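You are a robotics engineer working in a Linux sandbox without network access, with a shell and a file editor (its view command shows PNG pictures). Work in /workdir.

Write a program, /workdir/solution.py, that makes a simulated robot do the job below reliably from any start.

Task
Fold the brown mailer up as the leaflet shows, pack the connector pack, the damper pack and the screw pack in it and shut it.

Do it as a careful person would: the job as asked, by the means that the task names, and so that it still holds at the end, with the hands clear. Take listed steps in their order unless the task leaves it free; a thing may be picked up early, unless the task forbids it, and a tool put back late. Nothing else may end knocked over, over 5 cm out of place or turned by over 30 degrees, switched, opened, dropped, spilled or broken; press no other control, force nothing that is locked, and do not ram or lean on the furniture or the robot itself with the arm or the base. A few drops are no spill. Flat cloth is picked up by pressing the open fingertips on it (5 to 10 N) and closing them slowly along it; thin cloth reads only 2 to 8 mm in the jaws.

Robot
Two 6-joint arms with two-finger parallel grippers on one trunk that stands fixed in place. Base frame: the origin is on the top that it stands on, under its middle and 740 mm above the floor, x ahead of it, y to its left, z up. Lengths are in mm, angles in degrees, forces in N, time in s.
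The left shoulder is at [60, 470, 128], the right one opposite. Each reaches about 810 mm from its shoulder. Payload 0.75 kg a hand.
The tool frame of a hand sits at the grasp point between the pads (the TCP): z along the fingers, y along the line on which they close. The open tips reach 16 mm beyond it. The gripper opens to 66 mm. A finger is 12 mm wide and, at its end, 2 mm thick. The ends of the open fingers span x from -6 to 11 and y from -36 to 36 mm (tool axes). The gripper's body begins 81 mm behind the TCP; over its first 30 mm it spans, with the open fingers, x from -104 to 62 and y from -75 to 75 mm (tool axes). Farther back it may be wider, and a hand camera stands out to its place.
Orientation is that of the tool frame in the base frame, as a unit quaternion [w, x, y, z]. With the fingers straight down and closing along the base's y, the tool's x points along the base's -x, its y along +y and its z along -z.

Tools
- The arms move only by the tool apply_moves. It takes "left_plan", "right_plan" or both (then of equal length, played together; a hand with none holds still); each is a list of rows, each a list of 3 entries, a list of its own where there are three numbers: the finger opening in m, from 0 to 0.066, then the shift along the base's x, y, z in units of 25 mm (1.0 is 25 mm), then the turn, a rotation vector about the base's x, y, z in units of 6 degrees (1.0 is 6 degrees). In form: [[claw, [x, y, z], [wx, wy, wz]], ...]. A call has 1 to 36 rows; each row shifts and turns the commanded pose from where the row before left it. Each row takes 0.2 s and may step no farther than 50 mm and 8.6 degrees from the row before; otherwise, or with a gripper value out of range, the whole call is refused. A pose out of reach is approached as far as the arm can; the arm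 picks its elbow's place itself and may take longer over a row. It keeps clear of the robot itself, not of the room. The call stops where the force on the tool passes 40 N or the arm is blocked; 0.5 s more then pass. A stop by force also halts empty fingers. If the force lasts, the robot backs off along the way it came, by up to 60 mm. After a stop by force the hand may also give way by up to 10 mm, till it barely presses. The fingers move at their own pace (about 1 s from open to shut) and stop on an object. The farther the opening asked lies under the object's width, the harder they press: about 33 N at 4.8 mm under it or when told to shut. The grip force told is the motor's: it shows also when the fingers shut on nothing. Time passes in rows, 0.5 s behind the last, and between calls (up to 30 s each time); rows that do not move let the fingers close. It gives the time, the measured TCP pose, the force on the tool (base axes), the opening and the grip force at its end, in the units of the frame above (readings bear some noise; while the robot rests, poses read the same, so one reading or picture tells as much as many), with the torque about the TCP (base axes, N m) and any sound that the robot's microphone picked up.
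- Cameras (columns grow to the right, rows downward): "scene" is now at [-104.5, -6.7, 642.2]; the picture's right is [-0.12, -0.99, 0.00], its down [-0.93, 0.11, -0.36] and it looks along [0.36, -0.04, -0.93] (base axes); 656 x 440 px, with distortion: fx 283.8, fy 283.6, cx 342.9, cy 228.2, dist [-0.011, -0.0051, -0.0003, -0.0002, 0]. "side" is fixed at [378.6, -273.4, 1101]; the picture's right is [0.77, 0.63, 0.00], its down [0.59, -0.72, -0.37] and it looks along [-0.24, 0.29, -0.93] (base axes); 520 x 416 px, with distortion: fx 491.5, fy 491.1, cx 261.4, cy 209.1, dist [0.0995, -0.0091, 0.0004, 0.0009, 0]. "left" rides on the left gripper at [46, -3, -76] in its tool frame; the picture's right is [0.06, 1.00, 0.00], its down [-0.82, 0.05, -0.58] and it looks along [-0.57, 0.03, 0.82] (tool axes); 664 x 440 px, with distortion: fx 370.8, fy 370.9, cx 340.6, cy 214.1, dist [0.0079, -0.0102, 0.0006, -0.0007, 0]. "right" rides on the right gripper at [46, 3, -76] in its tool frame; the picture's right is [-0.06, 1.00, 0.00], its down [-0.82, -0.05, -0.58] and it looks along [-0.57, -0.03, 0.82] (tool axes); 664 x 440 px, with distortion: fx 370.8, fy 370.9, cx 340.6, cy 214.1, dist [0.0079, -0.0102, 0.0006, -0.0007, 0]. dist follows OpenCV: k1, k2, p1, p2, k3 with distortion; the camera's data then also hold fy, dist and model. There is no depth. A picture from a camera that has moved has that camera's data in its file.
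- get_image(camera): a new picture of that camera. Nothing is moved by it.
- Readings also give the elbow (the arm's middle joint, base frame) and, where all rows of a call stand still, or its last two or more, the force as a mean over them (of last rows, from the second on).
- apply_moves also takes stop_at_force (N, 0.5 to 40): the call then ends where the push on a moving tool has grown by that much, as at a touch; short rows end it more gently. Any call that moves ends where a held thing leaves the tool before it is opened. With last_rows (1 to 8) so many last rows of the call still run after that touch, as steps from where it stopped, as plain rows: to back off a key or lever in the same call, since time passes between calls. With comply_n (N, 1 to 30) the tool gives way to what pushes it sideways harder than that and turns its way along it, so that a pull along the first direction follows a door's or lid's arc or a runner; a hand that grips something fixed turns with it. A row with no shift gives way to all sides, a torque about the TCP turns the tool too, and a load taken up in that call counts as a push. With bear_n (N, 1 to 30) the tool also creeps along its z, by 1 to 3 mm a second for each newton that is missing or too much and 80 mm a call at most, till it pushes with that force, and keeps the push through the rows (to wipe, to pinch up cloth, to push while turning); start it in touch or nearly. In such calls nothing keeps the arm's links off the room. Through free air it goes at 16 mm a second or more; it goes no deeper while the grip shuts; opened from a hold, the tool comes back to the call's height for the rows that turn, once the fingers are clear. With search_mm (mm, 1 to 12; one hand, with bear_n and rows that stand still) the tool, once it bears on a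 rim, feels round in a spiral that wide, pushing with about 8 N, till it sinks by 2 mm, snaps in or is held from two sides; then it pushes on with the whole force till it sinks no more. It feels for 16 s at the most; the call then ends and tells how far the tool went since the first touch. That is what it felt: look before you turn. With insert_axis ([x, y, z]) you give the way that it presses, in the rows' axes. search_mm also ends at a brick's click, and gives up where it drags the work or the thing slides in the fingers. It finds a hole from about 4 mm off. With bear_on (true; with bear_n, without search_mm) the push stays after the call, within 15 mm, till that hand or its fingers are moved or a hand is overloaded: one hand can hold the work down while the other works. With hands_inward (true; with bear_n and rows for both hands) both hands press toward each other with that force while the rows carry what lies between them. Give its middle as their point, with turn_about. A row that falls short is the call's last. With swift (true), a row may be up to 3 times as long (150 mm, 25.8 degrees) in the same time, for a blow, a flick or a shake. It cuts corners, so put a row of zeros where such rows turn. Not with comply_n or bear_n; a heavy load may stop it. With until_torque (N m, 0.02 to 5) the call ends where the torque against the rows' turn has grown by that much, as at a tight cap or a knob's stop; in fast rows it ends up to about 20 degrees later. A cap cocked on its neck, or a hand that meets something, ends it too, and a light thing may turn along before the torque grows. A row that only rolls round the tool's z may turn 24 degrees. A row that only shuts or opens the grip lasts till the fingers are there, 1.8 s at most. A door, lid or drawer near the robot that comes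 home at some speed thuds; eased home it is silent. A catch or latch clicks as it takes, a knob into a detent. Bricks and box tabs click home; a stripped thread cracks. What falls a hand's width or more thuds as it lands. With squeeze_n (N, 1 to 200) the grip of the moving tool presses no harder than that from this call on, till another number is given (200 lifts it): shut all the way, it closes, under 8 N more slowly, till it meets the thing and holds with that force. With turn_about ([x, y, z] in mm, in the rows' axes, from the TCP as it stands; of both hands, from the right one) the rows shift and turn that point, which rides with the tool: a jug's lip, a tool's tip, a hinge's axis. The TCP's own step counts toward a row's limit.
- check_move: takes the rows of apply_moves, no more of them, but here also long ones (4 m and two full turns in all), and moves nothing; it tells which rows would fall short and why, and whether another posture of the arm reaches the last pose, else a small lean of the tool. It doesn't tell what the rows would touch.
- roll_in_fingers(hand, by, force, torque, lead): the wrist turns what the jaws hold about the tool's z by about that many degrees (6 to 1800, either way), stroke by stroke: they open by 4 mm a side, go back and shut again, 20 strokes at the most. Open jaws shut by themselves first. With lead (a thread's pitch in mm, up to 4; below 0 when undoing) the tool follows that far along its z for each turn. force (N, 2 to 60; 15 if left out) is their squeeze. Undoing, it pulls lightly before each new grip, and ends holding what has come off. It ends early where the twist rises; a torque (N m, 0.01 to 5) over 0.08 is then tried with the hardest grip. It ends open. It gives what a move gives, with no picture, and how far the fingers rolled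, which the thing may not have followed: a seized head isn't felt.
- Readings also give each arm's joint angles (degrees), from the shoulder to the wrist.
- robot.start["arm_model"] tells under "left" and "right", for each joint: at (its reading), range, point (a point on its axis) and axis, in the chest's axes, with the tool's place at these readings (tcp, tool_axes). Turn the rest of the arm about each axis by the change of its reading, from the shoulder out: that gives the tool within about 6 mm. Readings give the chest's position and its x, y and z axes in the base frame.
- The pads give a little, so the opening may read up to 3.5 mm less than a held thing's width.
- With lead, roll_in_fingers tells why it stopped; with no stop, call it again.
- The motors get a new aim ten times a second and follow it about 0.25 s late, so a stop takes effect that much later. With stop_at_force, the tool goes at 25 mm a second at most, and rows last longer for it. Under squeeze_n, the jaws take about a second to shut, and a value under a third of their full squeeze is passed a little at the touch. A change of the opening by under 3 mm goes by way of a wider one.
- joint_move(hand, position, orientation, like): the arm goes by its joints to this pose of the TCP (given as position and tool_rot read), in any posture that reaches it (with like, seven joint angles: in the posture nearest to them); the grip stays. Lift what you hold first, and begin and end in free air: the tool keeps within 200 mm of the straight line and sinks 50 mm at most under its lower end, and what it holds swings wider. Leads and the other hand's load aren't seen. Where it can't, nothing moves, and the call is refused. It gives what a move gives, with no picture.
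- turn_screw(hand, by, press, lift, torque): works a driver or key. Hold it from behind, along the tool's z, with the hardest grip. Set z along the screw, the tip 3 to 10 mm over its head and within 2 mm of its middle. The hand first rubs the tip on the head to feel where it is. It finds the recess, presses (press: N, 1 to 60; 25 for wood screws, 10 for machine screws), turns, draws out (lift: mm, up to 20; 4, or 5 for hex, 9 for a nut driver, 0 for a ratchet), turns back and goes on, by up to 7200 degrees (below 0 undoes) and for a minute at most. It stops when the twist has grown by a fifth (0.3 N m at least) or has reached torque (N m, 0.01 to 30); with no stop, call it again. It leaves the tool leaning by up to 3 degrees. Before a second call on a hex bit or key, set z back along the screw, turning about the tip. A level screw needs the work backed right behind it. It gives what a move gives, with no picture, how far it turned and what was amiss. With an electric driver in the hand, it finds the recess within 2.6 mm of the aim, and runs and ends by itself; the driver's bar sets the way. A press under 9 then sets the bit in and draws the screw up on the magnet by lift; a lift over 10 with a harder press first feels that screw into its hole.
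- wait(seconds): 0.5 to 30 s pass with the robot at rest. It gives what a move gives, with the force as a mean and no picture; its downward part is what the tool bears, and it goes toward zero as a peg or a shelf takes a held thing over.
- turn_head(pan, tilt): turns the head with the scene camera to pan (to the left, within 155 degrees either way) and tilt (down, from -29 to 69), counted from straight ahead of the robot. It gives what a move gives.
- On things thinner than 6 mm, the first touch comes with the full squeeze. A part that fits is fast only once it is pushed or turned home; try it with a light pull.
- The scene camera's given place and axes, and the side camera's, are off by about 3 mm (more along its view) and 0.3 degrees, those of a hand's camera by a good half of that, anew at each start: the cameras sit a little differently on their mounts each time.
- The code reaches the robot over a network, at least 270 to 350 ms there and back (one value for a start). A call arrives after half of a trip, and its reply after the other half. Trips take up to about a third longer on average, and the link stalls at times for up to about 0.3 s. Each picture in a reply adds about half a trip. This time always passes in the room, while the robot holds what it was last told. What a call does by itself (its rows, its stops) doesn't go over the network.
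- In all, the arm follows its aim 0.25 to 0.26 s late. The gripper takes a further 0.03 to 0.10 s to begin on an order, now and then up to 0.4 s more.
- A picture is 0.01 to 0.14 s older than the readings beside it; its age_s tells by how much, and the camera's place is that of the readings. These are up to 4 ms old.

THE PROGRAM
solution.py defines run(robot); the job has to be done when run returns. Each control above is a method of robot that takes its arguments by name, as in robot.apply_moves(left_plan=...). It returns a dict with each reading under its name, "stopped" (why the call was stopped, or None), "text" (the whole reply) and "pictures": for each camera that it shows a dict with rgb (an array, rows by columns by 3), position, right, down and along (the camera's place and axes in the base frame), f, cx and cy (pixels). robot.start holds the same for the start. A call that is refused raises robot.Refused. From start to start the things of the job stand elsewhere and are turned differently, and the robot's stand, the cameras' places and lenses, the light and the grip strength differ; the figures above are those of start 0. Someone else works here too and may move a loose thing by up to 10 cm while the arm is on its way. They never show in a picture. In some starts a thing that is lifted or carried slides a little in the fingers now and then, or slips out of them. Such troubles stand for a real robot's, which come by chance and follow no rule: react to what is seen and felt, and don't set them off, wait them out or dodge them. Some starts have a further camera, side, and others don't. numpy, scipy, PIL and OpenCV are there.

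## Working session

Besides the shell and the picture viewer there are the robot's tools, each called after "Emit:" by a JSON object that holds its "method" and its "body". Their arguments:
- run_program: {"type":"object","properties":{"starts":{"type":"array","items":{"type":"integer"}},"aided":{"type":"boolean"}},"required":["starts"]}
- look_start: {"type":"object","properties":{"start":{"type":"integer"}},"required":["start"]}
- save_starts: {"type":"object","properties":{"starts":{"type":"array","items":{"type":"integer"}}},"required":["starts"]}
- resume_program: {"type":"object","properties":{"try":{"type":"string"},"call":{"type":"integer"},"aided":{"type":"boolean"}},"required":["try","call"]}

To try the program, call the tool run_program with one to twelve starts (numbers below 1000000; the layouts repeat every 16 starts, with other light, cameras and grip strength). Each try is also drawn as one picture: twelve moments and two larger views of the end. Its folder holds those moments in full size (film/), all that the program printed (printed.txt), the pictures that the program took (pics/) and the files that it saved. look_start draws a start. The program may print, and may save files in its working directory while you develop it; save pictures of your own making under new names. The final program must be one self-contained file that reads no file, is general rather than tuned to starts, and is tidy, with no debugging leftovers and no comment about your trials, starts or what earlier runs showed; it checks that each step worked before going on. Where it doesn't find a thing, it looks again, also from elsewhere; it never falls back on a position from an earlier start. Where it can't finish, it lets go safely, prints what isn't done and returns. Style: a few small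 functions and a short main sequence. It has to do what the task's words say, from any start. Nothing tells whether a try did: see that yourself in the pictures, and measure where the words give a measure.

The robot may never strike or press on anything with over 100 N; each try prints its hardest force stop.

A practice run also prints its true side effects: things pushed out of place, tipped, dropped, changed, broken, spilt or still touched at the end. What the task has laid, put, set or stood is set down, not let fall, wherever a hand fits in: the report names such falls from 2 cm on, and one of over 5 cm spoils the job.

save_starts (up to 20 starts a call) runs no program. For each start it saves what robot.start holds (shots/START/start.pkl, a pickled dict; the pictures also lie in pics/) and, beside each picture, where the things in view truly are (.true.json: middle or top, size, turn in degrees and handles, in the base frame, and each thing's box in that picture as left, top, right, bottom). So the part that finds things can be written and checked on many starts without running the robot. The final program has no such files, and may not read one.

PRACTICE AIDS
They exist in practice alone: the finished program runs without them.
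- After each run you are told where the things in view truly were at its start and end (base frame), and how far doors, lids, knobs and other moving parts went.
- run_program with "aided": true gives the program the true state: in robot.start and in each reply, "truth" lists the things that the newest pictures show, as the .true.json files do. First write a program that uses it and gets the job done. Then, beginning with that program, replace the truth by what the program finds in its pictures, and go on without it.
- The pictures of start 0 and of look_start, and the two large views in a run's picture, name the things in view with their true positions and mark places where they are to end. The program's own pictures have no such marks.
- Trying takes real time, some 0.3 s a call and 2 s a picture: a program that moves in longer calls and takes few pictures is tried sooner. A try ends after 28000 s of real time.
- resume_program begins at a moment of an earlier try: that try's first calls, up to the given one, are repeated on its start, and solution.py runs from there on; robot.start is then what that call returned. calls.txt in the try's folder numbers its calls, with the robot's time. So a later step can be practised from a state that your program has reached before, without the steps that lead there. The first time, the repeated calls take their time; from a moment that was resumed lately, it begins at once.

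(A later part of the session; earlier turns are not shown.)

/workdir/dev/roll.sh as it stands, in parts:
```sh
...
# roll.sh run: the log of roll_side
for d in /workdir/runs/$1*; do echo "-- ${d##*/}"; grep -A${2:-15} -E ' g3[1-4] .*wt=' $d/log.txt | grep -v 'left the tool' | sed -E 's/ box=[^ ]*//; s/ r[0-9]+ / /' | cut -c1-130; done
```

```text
truly, at the start (base frame, mm): brown mailer middle [165.0, -93.0, 2.0], turned 75.0 degrees; connector pack middle [130.0, 284.0, 28.0], turned 84.0 degrees; brown mailer inside top [161.0, -92.0, 3.0], turned 75.0 degrees; damper pack middle [209.0, 277.0, 23.0], turned 89.0 degrees; screw pack middle [52.0, 291.0, 22.0], turned 79.0 degrees; brown mailer right front ear middle [283.0, 0.0, 2.0], turned to -0.0 degrees (shut 90.0, open 0.0); brown mailer right outer wall middle [200.0, 32.0, 2.0], turned to -0.0 degrees (shut 90.0, open 0.0); brown mailer right wall top middle [209.0, 66.0, 2.0], turned to 0.0 degrees (shut 90.0, open 0.0); brown mailer right inner wall middle [218.0, 99.0, 2.0], turned to 0.0 degrees (shut 90.0, open 0.0); brown mailer front wall middle [252.0, -117.0, 2.0], turned to 0.0 degrees (shut 90.0, open 0.0); brown mailer right back ear middle [111.0, 47.0, 2.0], turned to 0.0 degrees (shut 90.0, open 0.0); brown mailer back wall middle [78.0, -69.0, 2.0], turned to -0.0 degrees (shut 90.0, open 0.0); brown mailer left front ear middle [219.0, -234.0, 2.0], turned to -0.0 degrees (shut 90.0, open 0.0); brown mailer right lid wing middle [21.0, 61.0, 2.0], turned to 0.0 degrees (shut 90.0, open 0.0); brown mailer left outer wall middle [130.0, -219.0, 2.0], turned to -0.0 degrees (shut 90.0, open 0.0); brown mailer lid middle [-8.0, -45.0, 2.0], turned to -0.0 degrees (shut 90.0, open 0.0)
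truly, at the end (base frame, mm): brown mailer middle [112.0, -15.0, 2.0], turned 90.0 degrees; connector pack middle [113.0, -60.0, 19.0], turned -179.0 degrees; brown mailer inside top [108.0, -15.0, 3.0], turned 90.0 degrees; damper pack middle [111.0, -14.0, 14.0], turned 179.0 degrees; screw pack middle [113.0, 38.0, 13.0], turned 179.0 degrees; parts board middle [127.0, 284.0, 6.0], turned 85.0 degrees; brown mailer left front ear middle [147.0, -110.0, 33.0], turned to 89.5 degrees (shut 90.0, open 0.0); brown mailer left wall top middle [112.0, -110.0, 64.0], turned to 92.5 degrees (shut 90.0, open 0.0); brown mailer right front ear middle [146.0, 81.0, 33.0], turned to 89.5 degrees (shut 90.0, open 0.0); brown mailer left outer wall middle [112.0, -113.0, 33.0], turned to 89.6 degrees (shut 90.0, open 0.0); brown mailer right wall top middle [112.0, 81.0, 64.0], turned to 92.1 degrees (shut 90.0, open 0.0); brown mailer left inner wall middle [112.0, -106.0, 33.0], turned to 86.9 degrees (shut 90.0, open 0.0); brown mailer left lid wing middle [109.0, -102.0, 39.0], turned to 89.0 degrees (shut 90.0, open 0.0); brown mailer right outer wall middle [112.0, 84.0, 33.0], turned to 89.5 degrees (shut 90.0, open 0.0); brown mailer right inner wall middle [112.0, 77.0, 33.0], turned to 87.2 degrees (shut 90.0, open 0.0); brown mailer right lid wing middle [109.0, 73.0, 39.0], turned to 89.0 degrees (shut 90.0, open 0.0)
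truly, parts that move: brown mailer right front ear turns from 90 (shut) to 0 (open) degrees: -0 at the start, -0.6 to 164.2 on the way, 89.5 at the end; brown mailer right outer wall turns from 90 (shut) to 0 (open) degrees: -0 at the start, -0.5 to 90.5 on the way, 89.5 at the end; brown mailer right wall top turns from 90 (shut) to 0 (open) degrees: 0 at the start, 0 to 99.1 on the way, 92.1 at the end; brown mailer right inner wall turns from 90 (shut) to 0 (open) degrees: 0 at the start, 0 to 110.4 on the way, 87.2 at the end; brown mailer front wall turns from 90 (shut) to 0 (open) degrees: 0 at the start, 0 to 97.4 on the way, 86.8 at the end; brown mailer right back ear turns from 90 (shut) to 0 (open) degrees: 0 at the start, -1.3 to 128.9 on the way, 89.5 at the end; brown mailer back wall turns from 90 (shut) to 0 (open) degrees: -0 at the start, -0 to 134.9 on the way, 89 at the end; brown mailer left front ear turns from 90 (shut) to 0 (open) degrees: -0 at the start, -0.7 to 161.8 on the way, 89.5 at the end

start 39: the program ran to its end; ended at 600 s after 333 calls; force stops 1, the hardest at 40 N; side effects: none; picture: runs/051_start39/film.png
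truly, at the start (base frame, mm): brown mailer middle [183.0, -49.0, 2.0], turned 97.0 degrees; connector pack middle [130.0, 287.0, 28.0], turned 86.0 degrees; brown mailer inside top [179.0, -49.0, 3.0], turned 97.0 degrees; damper pack middle [209.0, 284.0, 23.0], turned 91.0 degrees; screw pack middle [51.0, 291.0, 22.0], turned 81.0 degrees; brown mailer front wall middle [272.0, -38.0, 2.0], turned to 0.0 degrees (shut 90.0, open 0.0); brown mailer right front ear middle [257.0, 82.0, 2.0], turned to -0.0 degrees (shut 90.0, open 0.0); brown mailer right outer wall middle [167.0, 80.0, 2.0], turned to -0.0 degrees (shut 90.0, open 0.0); brown mailer right wall top middle [163.0, 115.0, 2.0], turned to 0.0 degrees (shut 90.0, open 0.0); brown mailer left front ear middle [286.0, -158.0, 2.0], turned to -0.0 degrees (shut 90.0, open 0.0); brown mailer right inner wall middle [159.0, 149.0, 2.0], turned to 0.0 degrees (shut 90.0, open 0.0); brown mailer back wall middle [93.0, -60.0, 2.0], turned to -0.0 degrees (shut 90.0, open 0.0); brown mailer left outer wall middle [198.0, -178.0, 2.0], turned to -0.0 degrees (shut 90.0, open 0.0); brown mailer right back ear middle [80.0, 61.0, 2.0], turned to 0.0 degrees (shut 90.0, open 0.0); brown mailer left wall top middle [203.0, -212.0, 2.0], turned to 0.0 degrees (shut 90.0, open 0.0); brown mailer left back ear middle [109.0, -180.0, 2.0], turned to 0.0 degrees (shut 90.0, open 0.0)
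truly, at the end (base frame, mm): brown mailer middle [112.0, -19.0, 2.0], turned 88.0 degrees; connector pack middle [108.0, -64.0, 19.0], turned 180.0 degrees; brown mailer inside top [108.0, -19.0, 3.0], turned 88.0 degrees; damper pack middle [105.0, -18.0, 14.0], turned 177.0 degrees; screw pack middle [109.0, 32.0, 13.0], turned 178.0 degrees; parts board middle [127.0, 287.0, 6.0], turned 87.0 degrees; brown mailer left front ear middle [144.0, -115.0, 33.0], turned to 89.5 degrees (shut 90.0, open 0.0); brown mailer left wall top middle [110.0, -114.0, 64.0], turned to 92.0 degrees (shut 90.0, open 0.0); brown mailer right front ear middle [150.0, 75.0, 33.0], turned to 89.5 degrees (shut 90.0, open 0.0); brown mailer left outer wall middle [110.0, -118.0, 33.0], turned to 89.6 degrees (shut 90.0, open 0.0); brown mailer right wall top middle [115.0, 76.0, 64.0], turned to 91.3 degrees (shut 90.0, open 0.0); brown mailer left inner wall middle [110.0, -111.0, 33.0], turned to 87.3 degrees (shut 90.0, open 0.0); brown mailer left lid wing middle [108.0, -106.0, 39.0], turned to 89.0 degrees (shut 90.0, open 0.0); brown mailer right outer wall middle [115.0, 79.0, 33.0], turned to 89.6 degrees (shut 90.0, open 0.0); brown mailer right inner wall middle [115.0, 72.0, 33.0], turned to 88.1 degrees (shut 90.0, open 0.0); brown mailer right lid wing middle [113.0, 68.0, 39.0], turned to 89.0 degrees (shut 90.0, open 0.0)
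truly, parts that move: brown mailer front wall turns from 90 (shut) to 0 (open) degrees: 0 at the start, 0 to 97 on the way, 86.7 at the end; brown mailer right front ear turns from 90 (shut) to 0 (open) degrees: -0 at the start, -0.6 to 164.2 on the way, 89.5 at the end; brown mailer right outer wall turns from 90 (shut) to 0 (open) degrees: -0 at the start, -0.5 to 90.4 on the way, 89.6 at the end; brown mailer right wall top turns from 90 (shut) to 0 (open) degrees: 0 at the start, 0 to 99 on the way, 91.3 at the end; brown mailer left front ear turns from 90 (shut) to 0 (open) degrees: -0 at the start, -1.1 to 162.5 on the way, 89.5 at the end; brown mailer right inner wall turns from 90 (shut) to 0 (open) degrees: 0 at the start, 0 to 109.4 on the way, 88.1 at the end; brown mailer back wall turns from 90 (shut) to 0 (open) degrees: -0 at the start, -0 to 135.3 on the way, 90.1 at the end; brown mailer left outer wall turns from 90 (shut) to 0 (open) degrees: -0 at the start, -0.1 to 90.4 on the way, 89.6 at the end
raise_front_wall: stopped in row 9 (right hand): the force on the tool passed its limit at 40 N (the readings are from after the stop); the commanded pose is now the measured one

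start 41: the program ran to its end; ended at 595 s after 315 calls; force stops 0; side effects: none; picture: runs/051_start41/film.png
truly, at the start (base frame, mm): brown mailer middle [175.0, -96.0, 2.0], turned 64.0 degrees; connector pack middle [141.0, 306.0, 28.0], turned 81.0 degrees; brown mailer inside top [171.0, -94.0, 3.0], turned 64.0 degrees; damper pack middle [219.0, 295.0, 23.0], turned 86.0 degrees; screw pack middle [63.0, 317.0, 22.0], turned 76.0 degrees; brown mailer left front ear middle [202.0, -244.0, 2.0], turned to -0.0 degrees (shut 90.0, open 0.0); parts board middle [138.0, 306.0, 6.0], turned 82.0 degrees; brown mailer front wall middle [256.0, -136.0, 2.0], turned to 0.0 degrees (shut 90.0, open 0.0); brown mailer left inner wall middle [87.0, -275.0, 2.0], turned to 0.0 degrees (shut 90.0, open 0.0); brown mailer left wall top middle [102.0, -244.0, 2.0], turned to 0.0 degrees (shut 90.0, open 0.0); brown mailer left outer wall middle [118.0, -213.0, 2.0], turned to -0.0 degrees (shut 90.0, open 0.0)
truly, at the end (base frame, mm): brown mailer middle [115.0, -15.0, 2.0], turned 91.0 degrees; connector pack middle [111.0, -63.0, 19.0], turned -179.0 degrees; brown mailer inside top [111.0, -15.0, 3.0], turned 91.0 degrees; damper pack middle [110.0, -14.0, 14.0], turned 178.0 degrees; screw pack middle [110.0, 36.0, 13.0], turned -180.0 degrees; parts board middle [138.0, 306.0, 6.0], turned 82.0 degrees; brown mailer left front ear middle [151.0, -109.0, 33.0], turned to 89.5 degrees (shut 90.0, open 0.0); brown mailer left wall top middle [117.0, -110.0, 64.0], turned to 91.5 degrees (shut 90.0, open 0.0); brown mailer right front ear middle [148.0, 81.0, 33.0], turned to 89.5 degrees (shut 90.0, open 0.0); brown mailer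 left outer wall middle [117.0, -113.0, 33.0], turned to 89.5 degrees (shut 90.0, open 0.0); brown mailer right wall top middle [114.0, 81.0, 64.0], turned to 91.8 degrees (shut 90.0, open 0.0); brown mailer left inner wall middle [117.0, -106.0, 33.0], turned to 87.9 degrees (shut 90.0, open 0.0); brown mailer left lid wing middle [113.0, -102.0, 39.0], turned to 89.0 degrees (shut 90.0, open 0.0); brown mailer right outer wall middle [114.0, 84.0, 33.0], turned to 89.5 degrees (shut 90.0, open 0.0); brown mailer right inner wall middle [114.0, 77.0, 33.0], turned to 87.6 degrees (shut 90.0, open 0.0); brown mailer right lid wing middle [110.0, 73.0, 39.0], turned to 89.0 degrees (shut 90.0, open 0.0)
truly, parts that move: brown mailer left front ear turns from 90 (shut) to 0 (open) degrees: -0 at the start, -1.4 to 160.4 on the way, 89.5 at the end; brown mailer front wall turns from 90 (shut) to 0 (open) degrees: 0 at the start, 0 to 96.4 on the way, 87 at the end; brown mailer left inner wall turns from 90 (shut) to 0 (open) degrees: 0 at the start, 0 to 109.3 on the way, 87.9 at the end; brown mailer left wall top turns from 90 (shut) to 0 (open) degrees: 0 at the start, 0 to 98.8 on the way, 91.5 at the end; brown mailer left outer wall turns from 90 (shut) to 0 (open) degrees: -0 at the start, -0 to 90.4 on the way, 89.5 at the end; brown mailer right inner wall turns from 90 (shut) to 0 (open) degrees: 0 at the start, 0 to 109.9 on the way, 87.6 at the end; brown mailer right wall top turns from 90 (shut) to 0 (open) degrees: 0 at the start, 0 to 96.1 on the way, 91.8 at the end; brown mailer right front ear turns from 90 (shut) to 0 (open) degrees: -0 at the start, -1.3 to 164.8 on the way, 89.5 at the end

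start 43: the program ran to its end; ended at 566 s after 313 calls; force stops 0; side effects: none; picture: runs/051_start43/film.png
truly, at the start (base frame, mm): brown mailer middle [179.0, -80.0, 2.0], turned 110.0 degrees; connector pack middle [100.0, 315.0, 28.0], turned 89.0 degrees; brown mailer inside top [175.0, -81.0, 3.0], turned 110.0 degrees; damper pack middle [179.0, 315.0, 23.0], turned 94.0 degrees; screw pack middle [21.0, 314.0, 22.0], turned 84.0 degrees; brown mailer left inner wall middle [248.0, -267.0, 2.0], turned to 0.0 degrees (shut 90.0, open 0.0); brown mailer left wall top middle [236.0, -234.0, 2.0], turned to 0.0 degrees (shut 90.0, open 0.0); parts board middle [97.0, 315.0, 6.0], turned 90.0 degrees; brown mailer left outer wall middle [224.0, -202.0, 2.0], turned to -0.0 degrees (shut 90.0, open 0.0); brown mailer left front ear middle [304.0, -163.0, 2.0], turned to -0.0 degrees (shut 90.0, open 0.0); brown mailer left back ear middle [137.0, -224.0, 2.0], turned to 0.0 degrees (shut 90.0, open 0.0); brown mailer right front ear middle [220.0, 65.0, 2.0], turned to -0.0 degrees (shut 90.0, open 0.0); brown mailer right inner wall middle [110.0, 107.0, 2.0], turned to 0.0 degrees (shut 90.0, open 0.0); brown mailer right wall top middle [122.0, 75.0, 2.0], turned to 0.0 degrees (shut 90.0, open 0.0); brown mailer right outer wall middle [134.0, 42.0, 2.0], turned to -0.0 degrees (shut 90.0, open 0.0)
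truly, at the end (base frame, mm): brown mailer middle [114.0, -15.0, 2.0], turned 89.0 degrees; connector pack middle [113.0, -61.0, 19.0], turned 179.0 degrees; brown mailer inside top [110.0, -15.0, 3.0], turned 89.0 degrees; screw pack middle [112.0, 36.0, 13.0], turned 176.0 degrees; brown mailer left front ear middle [147.0, -110.0, 33.0], turned to 89.5 degrees (shut 90.0, open 0.0); brown mailer left wall top middle [113.0, -110.0, 64.0], turned to 92.4 degrees (shut 90.0, open 0.0); parts board middle [97.0, 315.0, 6.0], turned 90.0 degrees; brown mailer right front ear middle [150.0, 80.0, 33.0], turned to 89.5 degrees (shut 90.0, open 0.0); brown mailer left outer wall middle [113.0, -113.0, 33.0], turned to 89.5 degrees (shut 90.0, open 0.0); brown mailer right wall top middle [116.0, 80.0, 65.0], turned to 89.5 degrees (shut 90.0, open 0.0); brown mailer left inner wall middle [113.0, -106.0, 33.0], turned to 87.0 degrees (shut 90.0, open 0.0); brown mailer left lid wing middle [108.0, -102.0, 39.0], turned to 89.0 degrees (shut 90.0, open 0.0); brown mailer right outer wall middle [116.0, 84.0, 33.0], turned to 89.5 degrees (shut 90.0, open 0.0); brown mailer right inner wall middle [116.0, 77.0, 34.0], turned to 89.9 degrees (shut 90.0, open 0.0); brown mailer right lid wing middle [111.0, 73.0, 39.0], turned to 89.0 degrees (shut 90.0, open 0.0); brown mailer left back ear middle [78.0, -109.0, 33.0], turned to 89.5 degrees (shut 90.0, open 0.0)
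truly, parts that move: brown mailer left inner wall turns from 90 (shut) to 0 (open) degrees: 0 at the start, 0 to 109.7 on the way, 87 at the end; brown mailer left wall top turns from 90 (shut) to 0 (open) degrees: 0 at the start, 0 to 98.7 on the way, 92.4 at the end; brown mailer left outer wall turns from 90 (shut) to 0 (open) degrees: -0 at the start, -0.1 to 90.4 on the way, 89.5 at the end; brown mailer left front ear turns from 90 (shut) to 0 (open) degrees: -0 at the start, -0.9 to 164.4 on the way, 89.5 at the end; brown mailer left back ear turns from 90 (shut) to 0 (open) degrees: 0 at the start, -0.2 to 156.7 on the way, 89.5 at the end; brown mailer right front ear turns from 90 (shut) to 0 (open) degrees: -0 at the start, -0.6 to 163.2 on the way, 89.5 at the end; brown mailer right inner wall turns from 90 (shut) to 0 (open) degrees: 0 at the start, 0 to 110.5 on the way, 89.9 at the end; brown mailer right wall top turns from 90 (shut) to 0 (open) degrees: 0 at the start, 0 to 95.5 on the way, 89.5 at the end

start 44: the program ran to its end; ended at 654 s after 347 calls; force stops 0; side effects: none; picture: runs/051_start44/film.png
truly, at the start (base frame, mm): brown mailer middle [174.0, -61.0, 2.0], turned 67.0 degrees; connector pack middle [119.0, 284.0, 28.0], turned 121.0 degrees; brown mailer inside top [170.0, -60.0, 3.0], turned 67.0 degrees; damper pack middle [186.0, 326.0, 23.0], turned 126.0 degrees; screw pack middle [53.0, 242.0, 22.0], turned 116.0 degrees; brown mailer right front ear middle [304.0, 15.0, 2.0], turned to -0.0 degrees (shut 90.0, open 0.0); brown mailer right outer wall middle [225.0, 58.0, 2.0], turned to -0.0 degrees (shut 90.0, open 0.0); brown mailer right wall top middle [239.0, 90.0, 2.0],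 turned to 0.0 degrees (shut 90.0, open 0.0); brown mailer right inner wall middle [253.0, 122.0, 2.0], turned to 0.0 degrees (shut 90.0, open 0.0); brown mailer front wall middle [256.0, -97.0, 2.0], turned to 0.0 degrees (shut 90.0, open 0.0); brown mailer right back ear middle [140.0, 85.0, 2.0], turned to 0.0 degrees (shut 90.0, open 0.0); brown mailer back wall middle [90.0, -25.0, 2.0], turned to -0.0 degrees (shut 90.0, open 0.0); brown mailer left front ear middle [207.0, -208.0, 2.0], turned to -0.0 degrees (shut 90.0, open 0.0); brown mailer right lid wing middle [52.0, 112.0, 2.0], turned to 0.0 degrees (shut 90.0, open 0.0); brown mailer left outer wall middle [122.0, -181.0, 2.0], turned to -0.0 degrees (shut 90.0, open 0.0); brown mailer lid middle [9.0, 10.0, 2.0], turned to -0.0 degrees (shut 90.0, open 0.0)
truly, at the end (base frame, mm): brown mailer middle [114.0, -17.0, 2.0], turned 90.0 degrees; connector pack middle [112.0, -64.0, 19.0], turned -180.0 degrees; brown mailer inside top [110.0, -17.0, 3.0], turned 90.0 degrees; screw pack middle [109.0, 34.0, 13.0], turned 179.0 degrees; parts board middle [117.0, 282.0, 6.0], turned 122.0 degrees; brown mailer left front ear middle [149.0, -112.0, 33.0], turned to 89.5 degrees (shut 90.0, open 0.0); brown mailer left wall top middle [115.0, -112.0, 65.0], turned to 84.4 degrees (shut 90.0, open 0.0); brown mailer right front ear middle [148.0, 79.0, 33.0], turned to 89.5 degrees (shut 90.0, open 0.0); brown mailer left outer wall middle [115.0, -115.0, 33.0], turned to 89.6 degrees (shut 90.0, open 0.0); brown mailer right wall top middle [114.0, 79.0, 65.0], turned to 89.2 degrees (shut 90.0, open 0.0); brown mailer left inner wall middle [115.0, -108.0, 34.0], turned to 95.0 degrees (shut 90.0,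 open 0.0); brown mailer left lid wing middle [109.0, -104.0, 39.0], turned to 89.0 degrees (shut 90.0, open 0.0); brown mailer right outer wall middle [114.0, 82.0, 33.0], turned to 89.5 degrees (shut 90.0, open 0.0); brown mailer right inner wall middle [114.0, 75.0, 34.0], turned to 90.2 degrees (shut 90.0, open 0.0); brown mailer right lid wing middle [108.0, 71.0, 39.0], turned to 89.0 degrees (shut 90.0, open 0.0); brown mailer front wall middle [175.0, -16.0, 33.0], turned to 87.3 degrees (shut 90.0, open 0.0)
truly, parts that move: brown mailer right front ear turns from 90 (shut) to 0 (open) degrees: -0 at the start, -1 to 164.5 on the way, 89.5 at the end; brown mailer right outer wall turns from 90 (shut) to 0 (open) degrees: -0 at the start, -0.6 to 90.4 on the way, 89.5 at the end; brown mailer right wall top turns from 90 (shut) to 0 (open) degrees: 0 at the start, 0 to 91.7 on the way, 89.2 at the end; brown mailer right inner wall turns from 90 (shut) to 0 (open) degrees: 0 at the start, 0 to 109.9 on the way, 90.2 at the end; brown mailer front wall turns from 90 (shut) to 0 (open) degrees: 0 at the start, 0 to 97.9 on the way, 87.3 at the end; brown mailer right back ear turns from 90 (shut) to 0 (open) degrees: 0 at the start, -4.6 to 128.6 on the way, 89.5 at the end; brown mailer back wall turns from 90 (shut) to 0 (open) degrees: -0 at the start, -0.1 to 137.1 on the way, 86.2 at the end; brown mailer left front ear turns from 90 (shut) to 0 (open) degrees: -0 at the start, -1 to 161.9 on the way, 89.5 at the end
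pack: stopped in row 17 (left hand): the held thing left the tool; the commanded pose is now the measured one

start 45: the program ran to its end; ended at 626 s after 341 calls; force stops 0; side effects: none; picture: runs/051_start45/film.png
truly, at the start (base frame, mm): brown mailer middle [181.0, -66.0, 2.0], turned 109.0 degrees; connector pack middle [148.0, 281.0, 28.0], turned 108.0 degrees; brown mailer inside top [178.0, -67.0, 3.0], turned 109.0 degrees; damper pack middle [223.0, 308.0, 23.0], turned 113.0 degrees; screw pack middle [74.0, 255.0, 22.0], turned 103.0 degrees; brown mailer left inner wall middle [246.0, -254.0, 2.0], turned to 0.0 degrees (shut 90.0, open 0.0); brown mailer left wall top middle [235.0, -222.0, 2.0], turned to 0.0 degrees (shut 90.0, open 0.0); parts board middle [145.0, 280.0, 6.0], turned 109.0 degrees; brown mailer left outer wall middle [224.0, -189.0, 2.0], turned to -0.0 degrees (shut 90.0, open 0.0); brown mailer left front ear middle [305.0, -151.0, 2.0], turned to -0.0 degrees (shut 90.0, open 0.0); brown mailer left back ear middle [137.0, -209.0, 2.0], turned to 0.0 degrees (shut 90.0, open 0.0)
truly, at the end (base frame, mm): brown mailer middle [117.0, -16.0, 2.0], turned 90.0 degrees; connector pack middle [116.0, -62.0, 19.0], turned -180.0 degrees; brown mailer inside top [113.0, -16.0, 3.0], turned 90.0 degrees; damper pack middle [115.0, -13.0, 14.0], turned 179.0 degrees; screw pack middle [119.0, 36.0, 13.0], turned 179.0 degrees; parts board middle [145.0, 280.0, 6.0], turned 109.0 degrees; brown mailer left front ear middle [152.0, -111.0, 33.0], turned to 89.5 degrees (shut 90.0, open 0.0); brown mailer left wall top middle [117.0, -112.0, 65.0], turned to 88.5 degrees (shut 90.0, open 0.0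); brown mailer right front ear middle [151.0, 79.0, 33.0], turned to 89.5 degrees (shut 90.0, open 0.0); brown mailer left outer wall middle [117.0, -115.0, 33.0], turned to 89.5 degrees (shut 90.0, open 0.0); brown mailer left inner wall middle [117.0, -108.0, 34.0], turned to 90.9 degrees (shut 90.0, open 0.0); brown mailer right wall top middle [117.0, 79.0, 64.0], turned to 93.1 degrees (shut 90.0, open 0.0); brown mailer left lid wing middle [112.0, -104.0, 39.0], turned to 89.0 degrees (shut 90.0, open 0.0); brown mailer right outer wall middle [117.0, 82.0, 33.0], turned to 89.5 degrees (shut 90.0, open 0.0); brown mailer right inner wall middle [117.0, 75.0, 33.0], turned to 86.3 degrees (shut 90.0, open 0.0); brown mailer right lid wing middle [112.0, 71.0, 39.0], turned to 89.0 degrees (shut 90.0, open 0.0)
truly, parts that move: brown mailer left inner wall turns from 90 (shut) to 0 (open) degrees: 0 at the start, 0 to 109.4 on the way, 90.9 at the end; brown mailer left wall top turns from 90 (shut) to 0 (open) degrees: 0 at the start, 0 to 98.4 on the way, 88.5 at the end; brown mailer left outer wall turns from 90 (shut) to 0 (open) degrees: -0 at the start, -0.1 to 90.4 on the way, 89.5 at the end; brown mailer left front ear turns from 90 (shut) to 0 (open) degrees: -0 at the start, -0.8 to 162.2 on the way, 89.5 at the end; brown mailer left back ear turns from 90 (shut) to 0 (open) degrees: 0 at the start, -1.1 to 154.9 on the way, 89.5 at the end; brown mailer right front ear turns from 90 (shut) to 0 (open) degrees: -0 at the start, -0.7 to 163.3 on the way, 89.5 at the end; brown mailer front wall turns from 90 (shut) to 0 (open) degrees: 0 at the start, 0 to 97.3 on the way, 87 at the end; brown mailer right inner wall turns from 90 (shut) to 0 (open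) degrees: 0 at the start, 0 to 101.2 on the way, 86.3 at the end
pack: stopped in row 8 (left hand): the held thing left the tool; the commanded pose is now the measured one

start 46: the program ran to its end; ended at 592 s after 319 calls; force stops 0; side effects: none; picture: runs/051_start46/film.png
truly, at the start (base frame, mm): brown mailer middle [169.0, -53.0, 2.0], turned 110.0 degrees; connector pack middle [123.0, 289.0, 28.0], turned 119.0 degrees; brown mailer inside top [165.0, -54.0, 3.0], turned 110.0 degrees; damper pack middle [192.0, 328.0, 23.0], turned 124.0 degrees; screw pack middle [55.0, 249.0, 22.0], turned 114.0 degrees; brown mailer front wall middle [254.0, -23.0, 2.0], turned to 0.0 degrees (shut 90.0, open 0.0); brown mailer right front ear middle [212.0, 91.0, 2.0], turned to -0.0 degrees (shut 90.0, open 0.0); brown mailer left front ear middle [293.0, -137.0, 2.0], turned to -0.0 degrees (shut 90.0, open 0.0); brown mailer right outer wall middle [125.0, 70.0, 2.0], turned to -0.0 degrees (shut 90.0, open 0.0); brown mailer right wall top middle [114.0, 102.0, 2.0], turned to 0.0 degrees (shut 90.0, open 0.0); brown mailer left outer wall middle [212.0, -176.0, 2.0], turned to -0.0 degrees (shut 90.0, open 0.0); brown mailer right inner wall middle [102.0, 135.0, 2.0], turned to 0.0 degrees (shut 90.0, open 0.0); brown mailer back wall middle [83.0, -83.0, 2.0], turned to -0.0 degrees (shut 90.0, open 0.0); brown mailer left wall top middle [224.0, -208.0, 2.0], turned to 0.0 degrees (shut 90.0, open 0.0); brown mailer right back ear middle [44.0, 31.0, 2.0], turned to 0.0 degrees (shut 90.0, open 0.0); brown mailer left inner wall middle [235.0, -241.0, 2.0], turned to 0.0 degrees (shut 90.0, open 0.0)
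truly, at the end (base frame, mm): brown mailer middle [112.0, -13.0, 2.0], turned 89.0 degrees; brown mailer inside top [108.0, -13.0, 3.0], turned 89.0 degrees; parts board middle [121.0, 287.0, 6.0], turned 120.0 degrees; brown mailer left front ear middle [145.0, -108.0, 33.0], turned to 89.5 degrees (shut 90.0, open 0.0); brown mailer left wall top middle [111.0, -108.0, 64.0], turned to 92.5 degrees (shut 90.0, open 0.0); brown mailer right front ear middle [149.0, 82.0, 33.0], turned to 89.5 degrees (shut 90.0, open 0.0); brown mailer left outer wall middle [111.0, -111.0, 33.0], turned to 89.5 degrees (shut 90.0, open 0.0); brown mailer right wall top middle [114.0, 83.0, 64.0], turned to 91.7 degrees (shut 90.0, open 0.0); brown mailer left inner wall middle [111.0, -104.0, 33.0], turned to 86.8 degrees (shut 90.0, open 0.0); brown mailer left lid wing middle [107.0, -100.0, 39.0], turned to 89.0 degrees (shut 90.0, open 0.0); brown mailer right outer wall middle [114.0, 86.0, 33.0], turned to 89.5 degrees (shut 90.0, open 0.0); brown mailer right inner wall middle [114.0, 79.0, 33.0], turned to 87.7 degrees (shut 90.0, open 0.0); brown mailer left back ear middle [77.0, -107.0, 33.0], turned to 89.5 degrees (shut 90.0, open 0.0); brown mailer front wall middle [173.0, -14.0, 33.0], turned to 86.7 degrees (shut 90.0, open 0.0); brown mailer tuck flap middle [167.0, -14.0, 32.0], turned to 84.7 degrees (shut 90.0, open 0.0); brown mailer right back ear middle [80.0, 83.0, 33.0], turned to 89.5 degrees (shut 90.0, open 0.0)
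truly, parts that move: brown mailer front wall turns from 90 (shut) to 0 (open) degrees: 0 at the start, 0 to 99.8 on the way, 86.7 at the end; brown mailer right front ear turns from 90 (shut) to 0 (open) degrees: -0 at the start, -1.1 to 163.9 on the way, 89.5 at the end; brown mailer left front ear turns from 90 (shut) to 0 (open) degrees: -0 at the start, -1.1 to 162.6 on the way, 89.5 at the end; brown mailer right outer wall turns from 90 (shut) to 0 (open) degrees: -0 at the start, -0.7 to 90.5 on the way, 89.5 at the end; brown mailer right wall top turns from 90 (shut) to 0 (open) degrees: 0 at the start, 0 to 98.2 on the way, 91.7 at the end; brown mailer left outer wall turns from 90 (shut) to 0 (open) degrees: -0 at the start, -0 to 90.4 on the way, 89.5 at the end; brown mailer right inner wall turns from 90 (shut) to 0 (open) degrees: 0 at the start, 0 to 111.1 on the way, 87.7 at the end; brown mailer back wall turns from 90 (shut) to 0 (open) degrees: -0 at the start, -0.1 to 135.6 on the way, 87.8 at the end

start 47: the program ran to its end; ended at 777 s after 431 calls; force stops 0; side effects: none; picture: runs/051_start47/film.png
truly, at the start (base frame, mm): brown mailer middle [198.0, -43.0, 2.0], turned 118.0 degrees; connector pack middle [207.0, 286.0, 28.0], turned 98.0 degrees; brown mailer inside top [195.0, -45.0, 3.0], turned 118.0 degrees; damper pack middle [285.0, 298.0, 23.0], turned 103.0 degrees; screw pack middle [129.0, 273.0, 22.0], turned 93.0 degrees; parts board middle [204.0, 285.0, 6.0], turned 99.0 degrees; brown mailer left inner wall middle [291.0, -220.0, 2.0], turned to 0.0 degrees (shut 90.0, open 0.0); brown mailer left wall top middle [275.0, -189.0, 2.0], turned to 0.0 degrees (shut 90.0, open 0.0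); brown mailer left outer wall middle [259.0, -158.0, 2.0], turned to -0.0 degrees (shut 90.0, open 0.0); brown mailer left back ear middle [176.0, -192.0, 2.0], turned to 0.0 degrees (shut 90.0, open 0.0); brown mailer left front ear middle [334.0, -109.0, 2.0], turned to -0.0 degrees (shut 90.0, open 0.0); brown mailer left lid wing middle [90.0, -225.0, 2.0], turned to 0.0 degrees (shut 90.0, open 0.0); brown mailer right front ear middle [221.0, 105.0, 2.0], turned to -0.0 degrees (shut 90.0, open 0.0)
truly, at the end (base frame, mm): brown mailer middle [116.0, -15.0, 2.0], turned 90.0 degrees; connector pack middle [106.0, -63.0, 19.0], turned 180.0 degrees; brown mailer inside top [112.0, -15.0, 3.0], turned 90.0 degrees; damper pack middle [109.0, -15.0, 14.0], turned 177.0 degrees; screw pack middle [111.0, 36.0, 13.0], turned 180.0 degrees; parts board middle [204.0, 285.0, 6.0], turned 99.0 degrees; brown mailer left front ear middle [150.0, -110.0, 33.0], turned to 89.5 degrees (shut 90.0, open 0.0); brown mailer left wall top middle [116.0, -110.0, 65.0], turned to 84.4 degrees (shut 90.0, open 0.0); brown mailer right front ear middle [151.0, 80.0, 33.0], turned to 89.5 degrees (shut 90.0, open 0.0); brown mailer right wall top middle [117.0, 80.0, 65.0], turned to 83.5 degrees (shut 90.0, open 0.0); brown mailer left outer wall middle [116.0, -114.0, 33.0], turned to 89.6 degrees (shut 90.0, open 0.0); brown mailer left inner wall middle [116.0, -106.0, 34.0], turned to 94.9 degrees (shut 90.0, open 0.0); brown mailer left lid wing middle [110.0, -102.0, 39.0], turned to 89.0 degrees (shut 90.0, open 0.0); brown mailer right outer wall middle [117.0, 84.0, 33.0], turned to 89.6 degrees (shut 90.0, open 0.0); brown mailer right inner wall middle [117.0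, 76.0, 34.0], turned to 95.8 degrees (shut 90.0, open 0.0); brown mailer left back ear middle [81.0, -110.0, 33.0], turned to 89.5 degrees (shut 90.0, open 0.0)
truly, parts that move: brown mailer left inner wall turns from 90 (shut) to 0 (open) degrees: 0 at the start, 0 to 109.1 on the way, 94.9 at the end; brown mailer left wall top turns from 90 (shut) to 0 (open) degrees: 0 at the start, 0 to 89.2 on the way, 84.4 at the end; brown mailer left outer wall turns from 90 (shut) to 0 (open) degrees: -0 at the start, -0 to 90.4 on the way, 89.6 at the end; brown mailer left back ear turns from 90 (shut) to 0 (open) degrees: 0 at the start, 0 to 160.5 on the way, 89.5 at the end; brown mailer left front ear turns from 90 (shut) to 0 (open) degrees: -0 at the start, -1 to 160.8 on the way, 89.5 at the end; brown mailer left lid wing turns from 90 (shut) to 0 (open) degrees: 0 at the start, -0.1 to 91.4 on the way, 89 at the end; brown mailer right front ear turns from 90 (shut) to 0 (open) degrees: -0 at the start, -0.9 to 166.7 on the way, 89.5 at the end; brown mailer right inner wall turns from 90 (shut) to 0 (open) degrees: 0 at the start, 0 to 112.7 on the way, 95.8 at the end
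fold_side: the tabs did not click home
fold_side: the tabs did not click home

start 29: the program ran to its end; ended at 661 s after 358 calls; force stops 0; side effects: none; picture: runs/051_start29/film.png
truly, at the start (base frame, mm): brown mailer middle [181.0, -66.0, 2.0], turned 109.0 degrees; connector pack middle [148.0, 281.0, 28.0], turned 108.0 degrees; brown mailer inside top [178.0, -67.0, 3.0], turned 109.0 degrees; damper pack middle [223.0, 308.0, 23.0], turned 113.0 degrees; screw pack middle [74.0, 255.0, 22.0], turned 103.0 degrees; brown mailer left inner wall middle [246.0, -254.0, 2.0], turned to 0.0 degrees (shut 90.0, open 0.0); brown mailer left wall top middle [235.0, -222.0, 2.0], turned to 0.0 degrees (shut 90.0, open 0.0); parts board middle [145.0, 280.0, 6.0], turned 109.0 degrees; brown mailer left outer wall middle [224.0, -189.0, 2.0], turned to -0.0 degrees (shut 90.0, open 0.0); brown mailer left front ear middle [305.0, -151.0, 2.0], turned to -0.0 degrees (shut 90.0, open 0.0); brown mailer left back ear middle [137.0, -209.0, 2.0], turned to 0.0 degrees (shut 90.0, open 0.0)
truly, at the end (base frame, mm): brown mailer middle [113.0, -18.0, 2.0], turned 91.0 degrees; connector pack middle [114.0, -65.0, 19.0], turned -178.0 degrees; brown mailer inside top [109.0, -18.0, 3.0], turned 91.0 degrees; damper pack middle [110.0, -17.0, 14.0], turned 177.0 degrees; screw pack middle [107.0, 35.0, 13.0], turned -180.0 degrees; parts board middle [145.0, 280.0, 6.0], turned 109.0 degrees; brown mailer left front ear middle [150.0, -112.0, 33.0], turned to 89.5 degrees (shut 90.0, open 0.0); brown mailer left wall top middle [115.0, -113.0, 64.0], turned to 91.9 degrees (shut 90.0, open 0.0); brown mailer left outer wall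 middle [115.0, -116.0, 33.0], turned to 89.6 degrees (shut 90.0, open 0.0); brown mailer right front ear middle [146.0, 78.0, 33.0], turned to 89.5 degrees (shut 90.0, open 0.0); brown mailer left inner wall middle [115.0, -109.0, 33.0], turned to 87.4 degrees (shut 90.0, open 0.0); brown mailer left lid wing middle [112.0, -105.0, 39.0], turned to 89.0 degrees (shut 90.0, open 0.0); brown mailer right wall top middle [111.0, 77.0, 64.0], turned to 92.6 degrees (shut 90.0, open 0.0); brown mailer right outer wall middle [111.0, 81.0, 33.0], turned to 89.6 degrees (shut 90.0, open 0.0); brown mailer left back ear middle [82.0, -114.0, 32.0], turned to 89.5 degrees (shut 90.0, open 0.0); brown mailer right inner wall middle [111.0, 74.0, 33.0], turned to 86.8 degrees (shut 90.0, open 0.0)
truly, parts that move: brown mailer left inner wall turns from 90 (shut) to 0 (open) degrees: 0 at the start, 0 to 109.4 on the way, 87.4 at the end; brown mailer left wall top turns from 90 (shut) to 0 (open) degrees: 0 at the start, -0.1 to 98.9 on the way, 91.9 at the end; brown mailer left outer wall turns from 90 (shut) to 0 (open) degrees: -0 at the start, -0.1 to 90.4 on the way, 89.6 at the end; brown mailer left front ear turns from 90 (shut) to 0 (open) degrees: -0 at the start, -1 to 162.8 on the way, 89.5 at the end; brown mailer left back ear turns from 90 (shut) to 0 (open) degrees: 0 at the start, -2.4 to 160.2 on the way, 89.5 at the end; brown mailer right front ear turns from 90 (shut) to 0 (open) degrees: -0 at the start, -0.9 to 162.5 on the way, 89.5 at the end; brown mailer right inner wall turns from 90 (shut) to 0 (open) degrees: 0 at the start, 0 to 109 on the way, 86.8 at the end; brown mailer front wall turns from 90 (shut) to 0 (open) degrees: 0 at the start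, 0 to 98 on the way, 86.7 at the end
fold_side: the hand found nothing to press on
```

```bash
cd /workdir/runs; cp ../dev/steps.py ../dev/steps8.py; for d in 051_*; do echo $d $(tail -1 $d/log.txt | grep -oE ' (lid|tf|bw|fw)=[-0-9]*') $(grep -E '^  see' $d/log.txt | tail -1 | sed 's/.*\] lid/lid/') held $(grep held $d/log.txt | grep -v thing | awk '{print $NF}'); done; echo; grep -m1 -B7 -A2 RETRY 051_start39/log.txt | cut -c1-200; echo;  grep -m1 -B22 RETRY 051_start29/log.txt | grep -v 'left the tool' | sed -E 's/ box=[^ ]*//; s/ r[0-9]+ / /' | cut -c1-100
```

```text
051_start29 bw=89 fw=87 lid=93 tf=86 lid 82(93) tf 99(86) q 0.93 0.88 0.38 held 8 8 8
051_start32 bw=90 fw=87 lid=92 tf=87 lid 85(92) tf 84(87) q 0.94 0.88 0.57 held 8 8 8
051_start35 bw=90 fw=87 lid=92 tf=87 lid 84(92) tf 85(87) q 0.94 0.89 0.58 held 8 8 8
051_start36 bw=89 fw=87 lid=94 tf=86 lid 85(94) tf 84(86) q 0.94 0.79 0.64 held 8 8 8
051_start38 bw=89 fw=87 lid=93 tf=86 lid 84(93) tf 84(86) q 0.92 0.86 0.58 held 7 8 8
051_start39 bw=90 fw=87 lid=92 tf=87 lid 83(92) tf 85(87) q 0.93 0.89 0.69 held 7 8 9
051_start41 bw=88 fw=87 lid=94 tf=85 lid 85(94) tf 84(85) q 0.93 0.89 0.60 held 7 8 8
051_start43 bw=87 fw=87 lid=95 tf=84 lid 85(95) tf 83(84) q 0.93 0.91 0.64 held 8 8 8
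051_start44 bw=86 fw=87 lid=96 tf=83 lid 86(96) tf 102(83) q 0.93 0.89 0.57 held 8 8 8
051_start45 bw=87 fw=87 lid=95 tf=84 lid 84(95) tf 83(84) q 0.94 0.91 0.68 held 9 8 8
051_start46 bw=88 fw=87 lid=94 tf=85 lid 85(94) tf 84(85) q 0.92 0.89 0.66 held 8 8 8
051_start47 bw=86 fw=87 lid=96 tf=83 lid 86(96) tf 104(83) q 0.93 0.86 0.66 held 8 8 8

42 r(33 -17 6) e(-7 12 8) r2 F(-2 5 10) g0 | box=221,-87,2/4/0
44 r(38 -29 6) e(-6 12 8) r2 F(-3 3 11) g0 | box=246,-108,2/2/0
46 r(44 -41 6) e(-5 13 8) r2 F(-5 3 12) g0 | box=270,-128,1/1/0
49 r(26 -130 168) e(0 1 -2) r1 F(2 2 0) g66 | box=271,-129,2/1/0
  see 3 [ 274.6 -126.8    1. ] err [ 3.6  2.2 -0. ] q 0.95 0.63 0.66
   !! stops so far: 1, the hardest at 40 N | stopped in row 9 (right hand): the force on the tool passed its limit at 40 N (the readings are from after the stop); the commanded pose is now the measure
54 r(24 2 6) e(0 1 6) r0 F(0 0 -1) g0 | box=271,-128,2/1/0
RETRY stopped in row 9 (right hand): the force on the tool passed its limit at 40 N (the readings are from after the stop); the commanded pose is now the measured one
   !! stops so far: 1, the hardest at 40 N
55 l(34 389 169) e(0 0 0) r0 F(1 -1 1) g66 | 

  see 13 [ 240.6 -115.7  -25.7] err [-4.4  2.3 -0.7] bw 56(60) lid -7(-14) q 0.85 0.42
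185 l(-97 134 23) e(0 0 -1) F(-2 1 0) g0 | 
190 l(-34 63 27) e(9 6 3) F(0 2 0) g0 | Lbe=124 bw=40
195 l(-100 368 170) e(1 -1 0) F(3 0 0) g66 | Lbe=64 bw=45
  see 14 [ 238.8 -115.6  -24.5] err [-4.2  2.4 -0.5] bw 42(45) Lbe 66(64) q 0.83 0.44
198 r(56 -57 30) e(0 0 0) F(1 0 -1) g2 |
199 r(56 -57 32) e(0 0 2) F(-1 -2 0) g2 |
200 r(56 -58 30) e(0 2 4) F(0 -3 8) g2 | bw=47
202 r(57 -57 30) e(1 3 6) F(0 -5 13) g2 |
  see 15 [278.4 -60.3 -25.1] err [-4.6  0.7 -0.1] bw 49(47) lid -17(-14) q 0.94 0.45
207 l(19 199 -6) e(-1 -2 -4) F(4 1 -3) g0 | Liw=2 Low=4 Lwt=2
210 l(10 93 102) e(3 4 -5) F(1 2 -1) g0 | Lbe=88 Lfe=89 Liw=6 Low=88 Lwt=7
212 r(56 -58 31) e(-1 0 0) F(0 0 -2) g2 |
217 l(3 93 103) e(4 2 -3) F(4 0 0) g0 r(54 -57 30) e(4 3 -1) r0 F(4 -2 2) g2 | Lbe=90 Liw=4 Low=90 L
218 r(53 -57 31) e(6 3 -1) F(6 -3 5) g2 | 
219 r(53 -56 30) e(5 2 -1) F(5 -3 1) g2 | bw=86
220 r(53 -57 31) e(6 2 -1) F(5 -3 2) g2 | bw=88
221 r(52 -57 30) e(7 3 -1) F(8 -5 8) g2 | bw=90
222 r(52 -57 31) e(8 3 -1) F(9 -6 10) g2 | fw=91
223 r(53 -56 31) e(9 4 -1) F(9 -4 6) g2 | Lwt=7 bw=92
224 r(52 -56 31) e(10 4 -1) F(9 -5 4) g2 | Liw=6
226 r(52 -57 31) e(11 4 -1) F(11 -8 10) g2 |
RETRY the hand found nothing to press on
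```

```bash
cd /workdir/runs; grep -B17 RETRY 051_start47/log.txt | grep -v 'left the tool' | sed -E 's/ r[0-9]+ / /' | cut -c1-130; for s in 44 45; do echo; grep -m1 -B4 -A16 RETRY 051_start$s/log.txt | grep -E 'pack|floor|g[0-9] |RETRY|heard' | cut -c1-140; done
```

```text
234 l(9 94 17) e(-2 -4 2) F(2 -2 0) g22 | Liw=91 Lwt=79 box=84,-79,2/-40/0 tabL(79.9 4.4)
236 l(10 94 21) e(-1 -2 1) F(2 -2 1) g17 | Liw=103 Lwt=69 box=85,-78,2/-40/1 tabL(83.4 4.8)
237 l(10 95 20) e(-1 -1 0) F(3 -3 1) g14 | box=85,-78,2/-40/0 tabL(86.3 4.3)
239 l(8 96 21) e(-3 0 -5) F(1 -1 -5) g8 | Liw=112 box=85,-78,3/-40/1 tabL(91.9 4.2)
241 l(11 96 19) e(0 1 9) F(-5 4 18) g8 | box=86,-78,2/-40/0
242 l(10 97 19) e(0 0 14) F(-8 7 24) g8 | box=86,-79,2/-40/0 tabL(91.8 4.2)
244 l(8 97 19) e(1 0 19) F(-12 9 31) g8 | box=86,-79,2/-41/0 tabL(91.8 4.1)
245 l(9 97 19) e(1 0 24) F(-15 12 32) g8 | Liw=110 tabL(91.9 4.0)
247 l(9 97 6) e(-1 0 -4) F(1 -2 -2) g26 | Liw=105 Lwt=67 box=86,-79,2/-40/0 tabL(83.3 5.1)
249 l(8 97 85) e(-1 1 -5) F(-1 0 -2) g26 | Lbe=80 Lfe=86 Liw=66 Low=51 Lwt=44 box=86,-78,2/-41/0
252 l(8 75 76) e(-1 0 1) F(0 0 1) g0 | 
253 l(7 69 69) e(-2 -7 10) F(-2 -2 12) g0 | Lbe=91 Liw=75 Low=55 Lwt=41
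254 l(7 69 69) e(-2 -7 12) F(0 -3 12) g0 | 
256 l(7 68 69) e(-2 -8 14) F(-1 -2 13) g0 | Lbe=93
256 l(8 67 68) e(-1 -9 15) F(-1 -3 15) g0 | Lbe=95 Liw=78 Low=57 Lwt=39
260 l(-62 394 167) e(-1 -1 -3) F(3 0 0) g66 | Liw=66
RETRY the tabs did not click home
--
322 l(9 100 18) e(0 0 3) F(-1 1 -1) g22 | Liw=109 Low=90 Lwt=67 tabL(88.0 4.5)
323 l(8 97 23) e(-1 -1 3) F(0 -2 0) g14 | Liw=111 box=81,-81,2/-40/1 tabL(90.4 4.3)
324 l(8 96 23) e(-1 -2 -3) F(1 -1 0) g9 | box=81,-80,3/-40/1 tabL(91.8 4.3)
326 l(8 97 22) e(0 -2 12) F(-3 2 17) g8 | Liw=113 box=82,-81,2/-40/0
327 l(8 96 21) e(1 -2 16) F(-7 5 22) g9 | Liw=111 Lwt=69 tabL(91.8 4.1)
329 l(9 96 19) e(2 -2 19) F(-7 6 22) g9 |  tabL(91.9 3.9)
330 l(11 96 16) e(3 -2 21) F(-7 6 24) g9 | Liw=109 Lwt=72 tabL(91.8 3.8)
332 l(8 98 9) e(0 -1 -1) F(0 -1 -2) g26 | Liw=105 Lwt=67 tabL(84.0 5.0)
334 l(7 98 87) e(0 0 -3) F(1 0 -2) g26 | Lbe=82 Lfe=86 Liw=67 Low=51 Lwt=44 lid=-9 box=82,-80,2/-41/0
337 l(9 79 80) e(2 1 5) F(1 0 1) g0 | 
338 l(8 74 69) e(1 -4 10) F(-2 -2 8) g0 | Lbe=89 Liw=73 Low=53
340 l(9 73 68) e(2 -5 13) F(0 -1 9) g0 | Lbe=92
341 l(9 71 67) e(2 -7 15) F(0 -2 12) g0 | Lbe=95 Liw=77 Low=56 Lwt=42
342 l(9 70 67) e(2 -8 16) F(0 -2 14) g0 | Lbe=97
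343 l(9 69 67) e(2 -8 18) F(0 -1 13) g0 | Liw=79 Lwt=40
344 l(9 69 66) e(2 -9 19) F(-2 0 16) g0 | Lbe=99 Liw=82 Low=58 Lwt=37
347 l(-59 399 170) e(0 0 0) F(3 1 0) g66 | Lbe=81
RETRY the tabs did not click home

435 l(73 124 111) e(74 117 26) r11 F(0 -4 1) g0 | 
RETRY stopped in row 17 (left hand): the held thing left the tool; the commanded pose is now the measured one
  pack 8 damper scene true 194,191,11/-177/0 fit 2.7 err -0 -2 0
  pack 9 damper left true 194,191,11/-177/0 fit 4.9 err 3 1 0
  pack 10 damper left true 194,191,11/-177/0 fit 4.8 err 4 1 1

425 l(174 230 105) e(177 219 20) r83 F(0 -1 0) g0 | 
RETRY stopped in row 8 (left hand): the held thing left the tool; the commanded pose is now the measured one
  pack 8 damper scene true 224,308,23/113/0 fit 2.7 err 3 0 0
  pack 9 damper left true 224,308,23/113/0 fit 1.3 err -0 1 -1
  pack 10 damper left true 224,308,23/113/0 fit 1.3 err -0 1 -0
```

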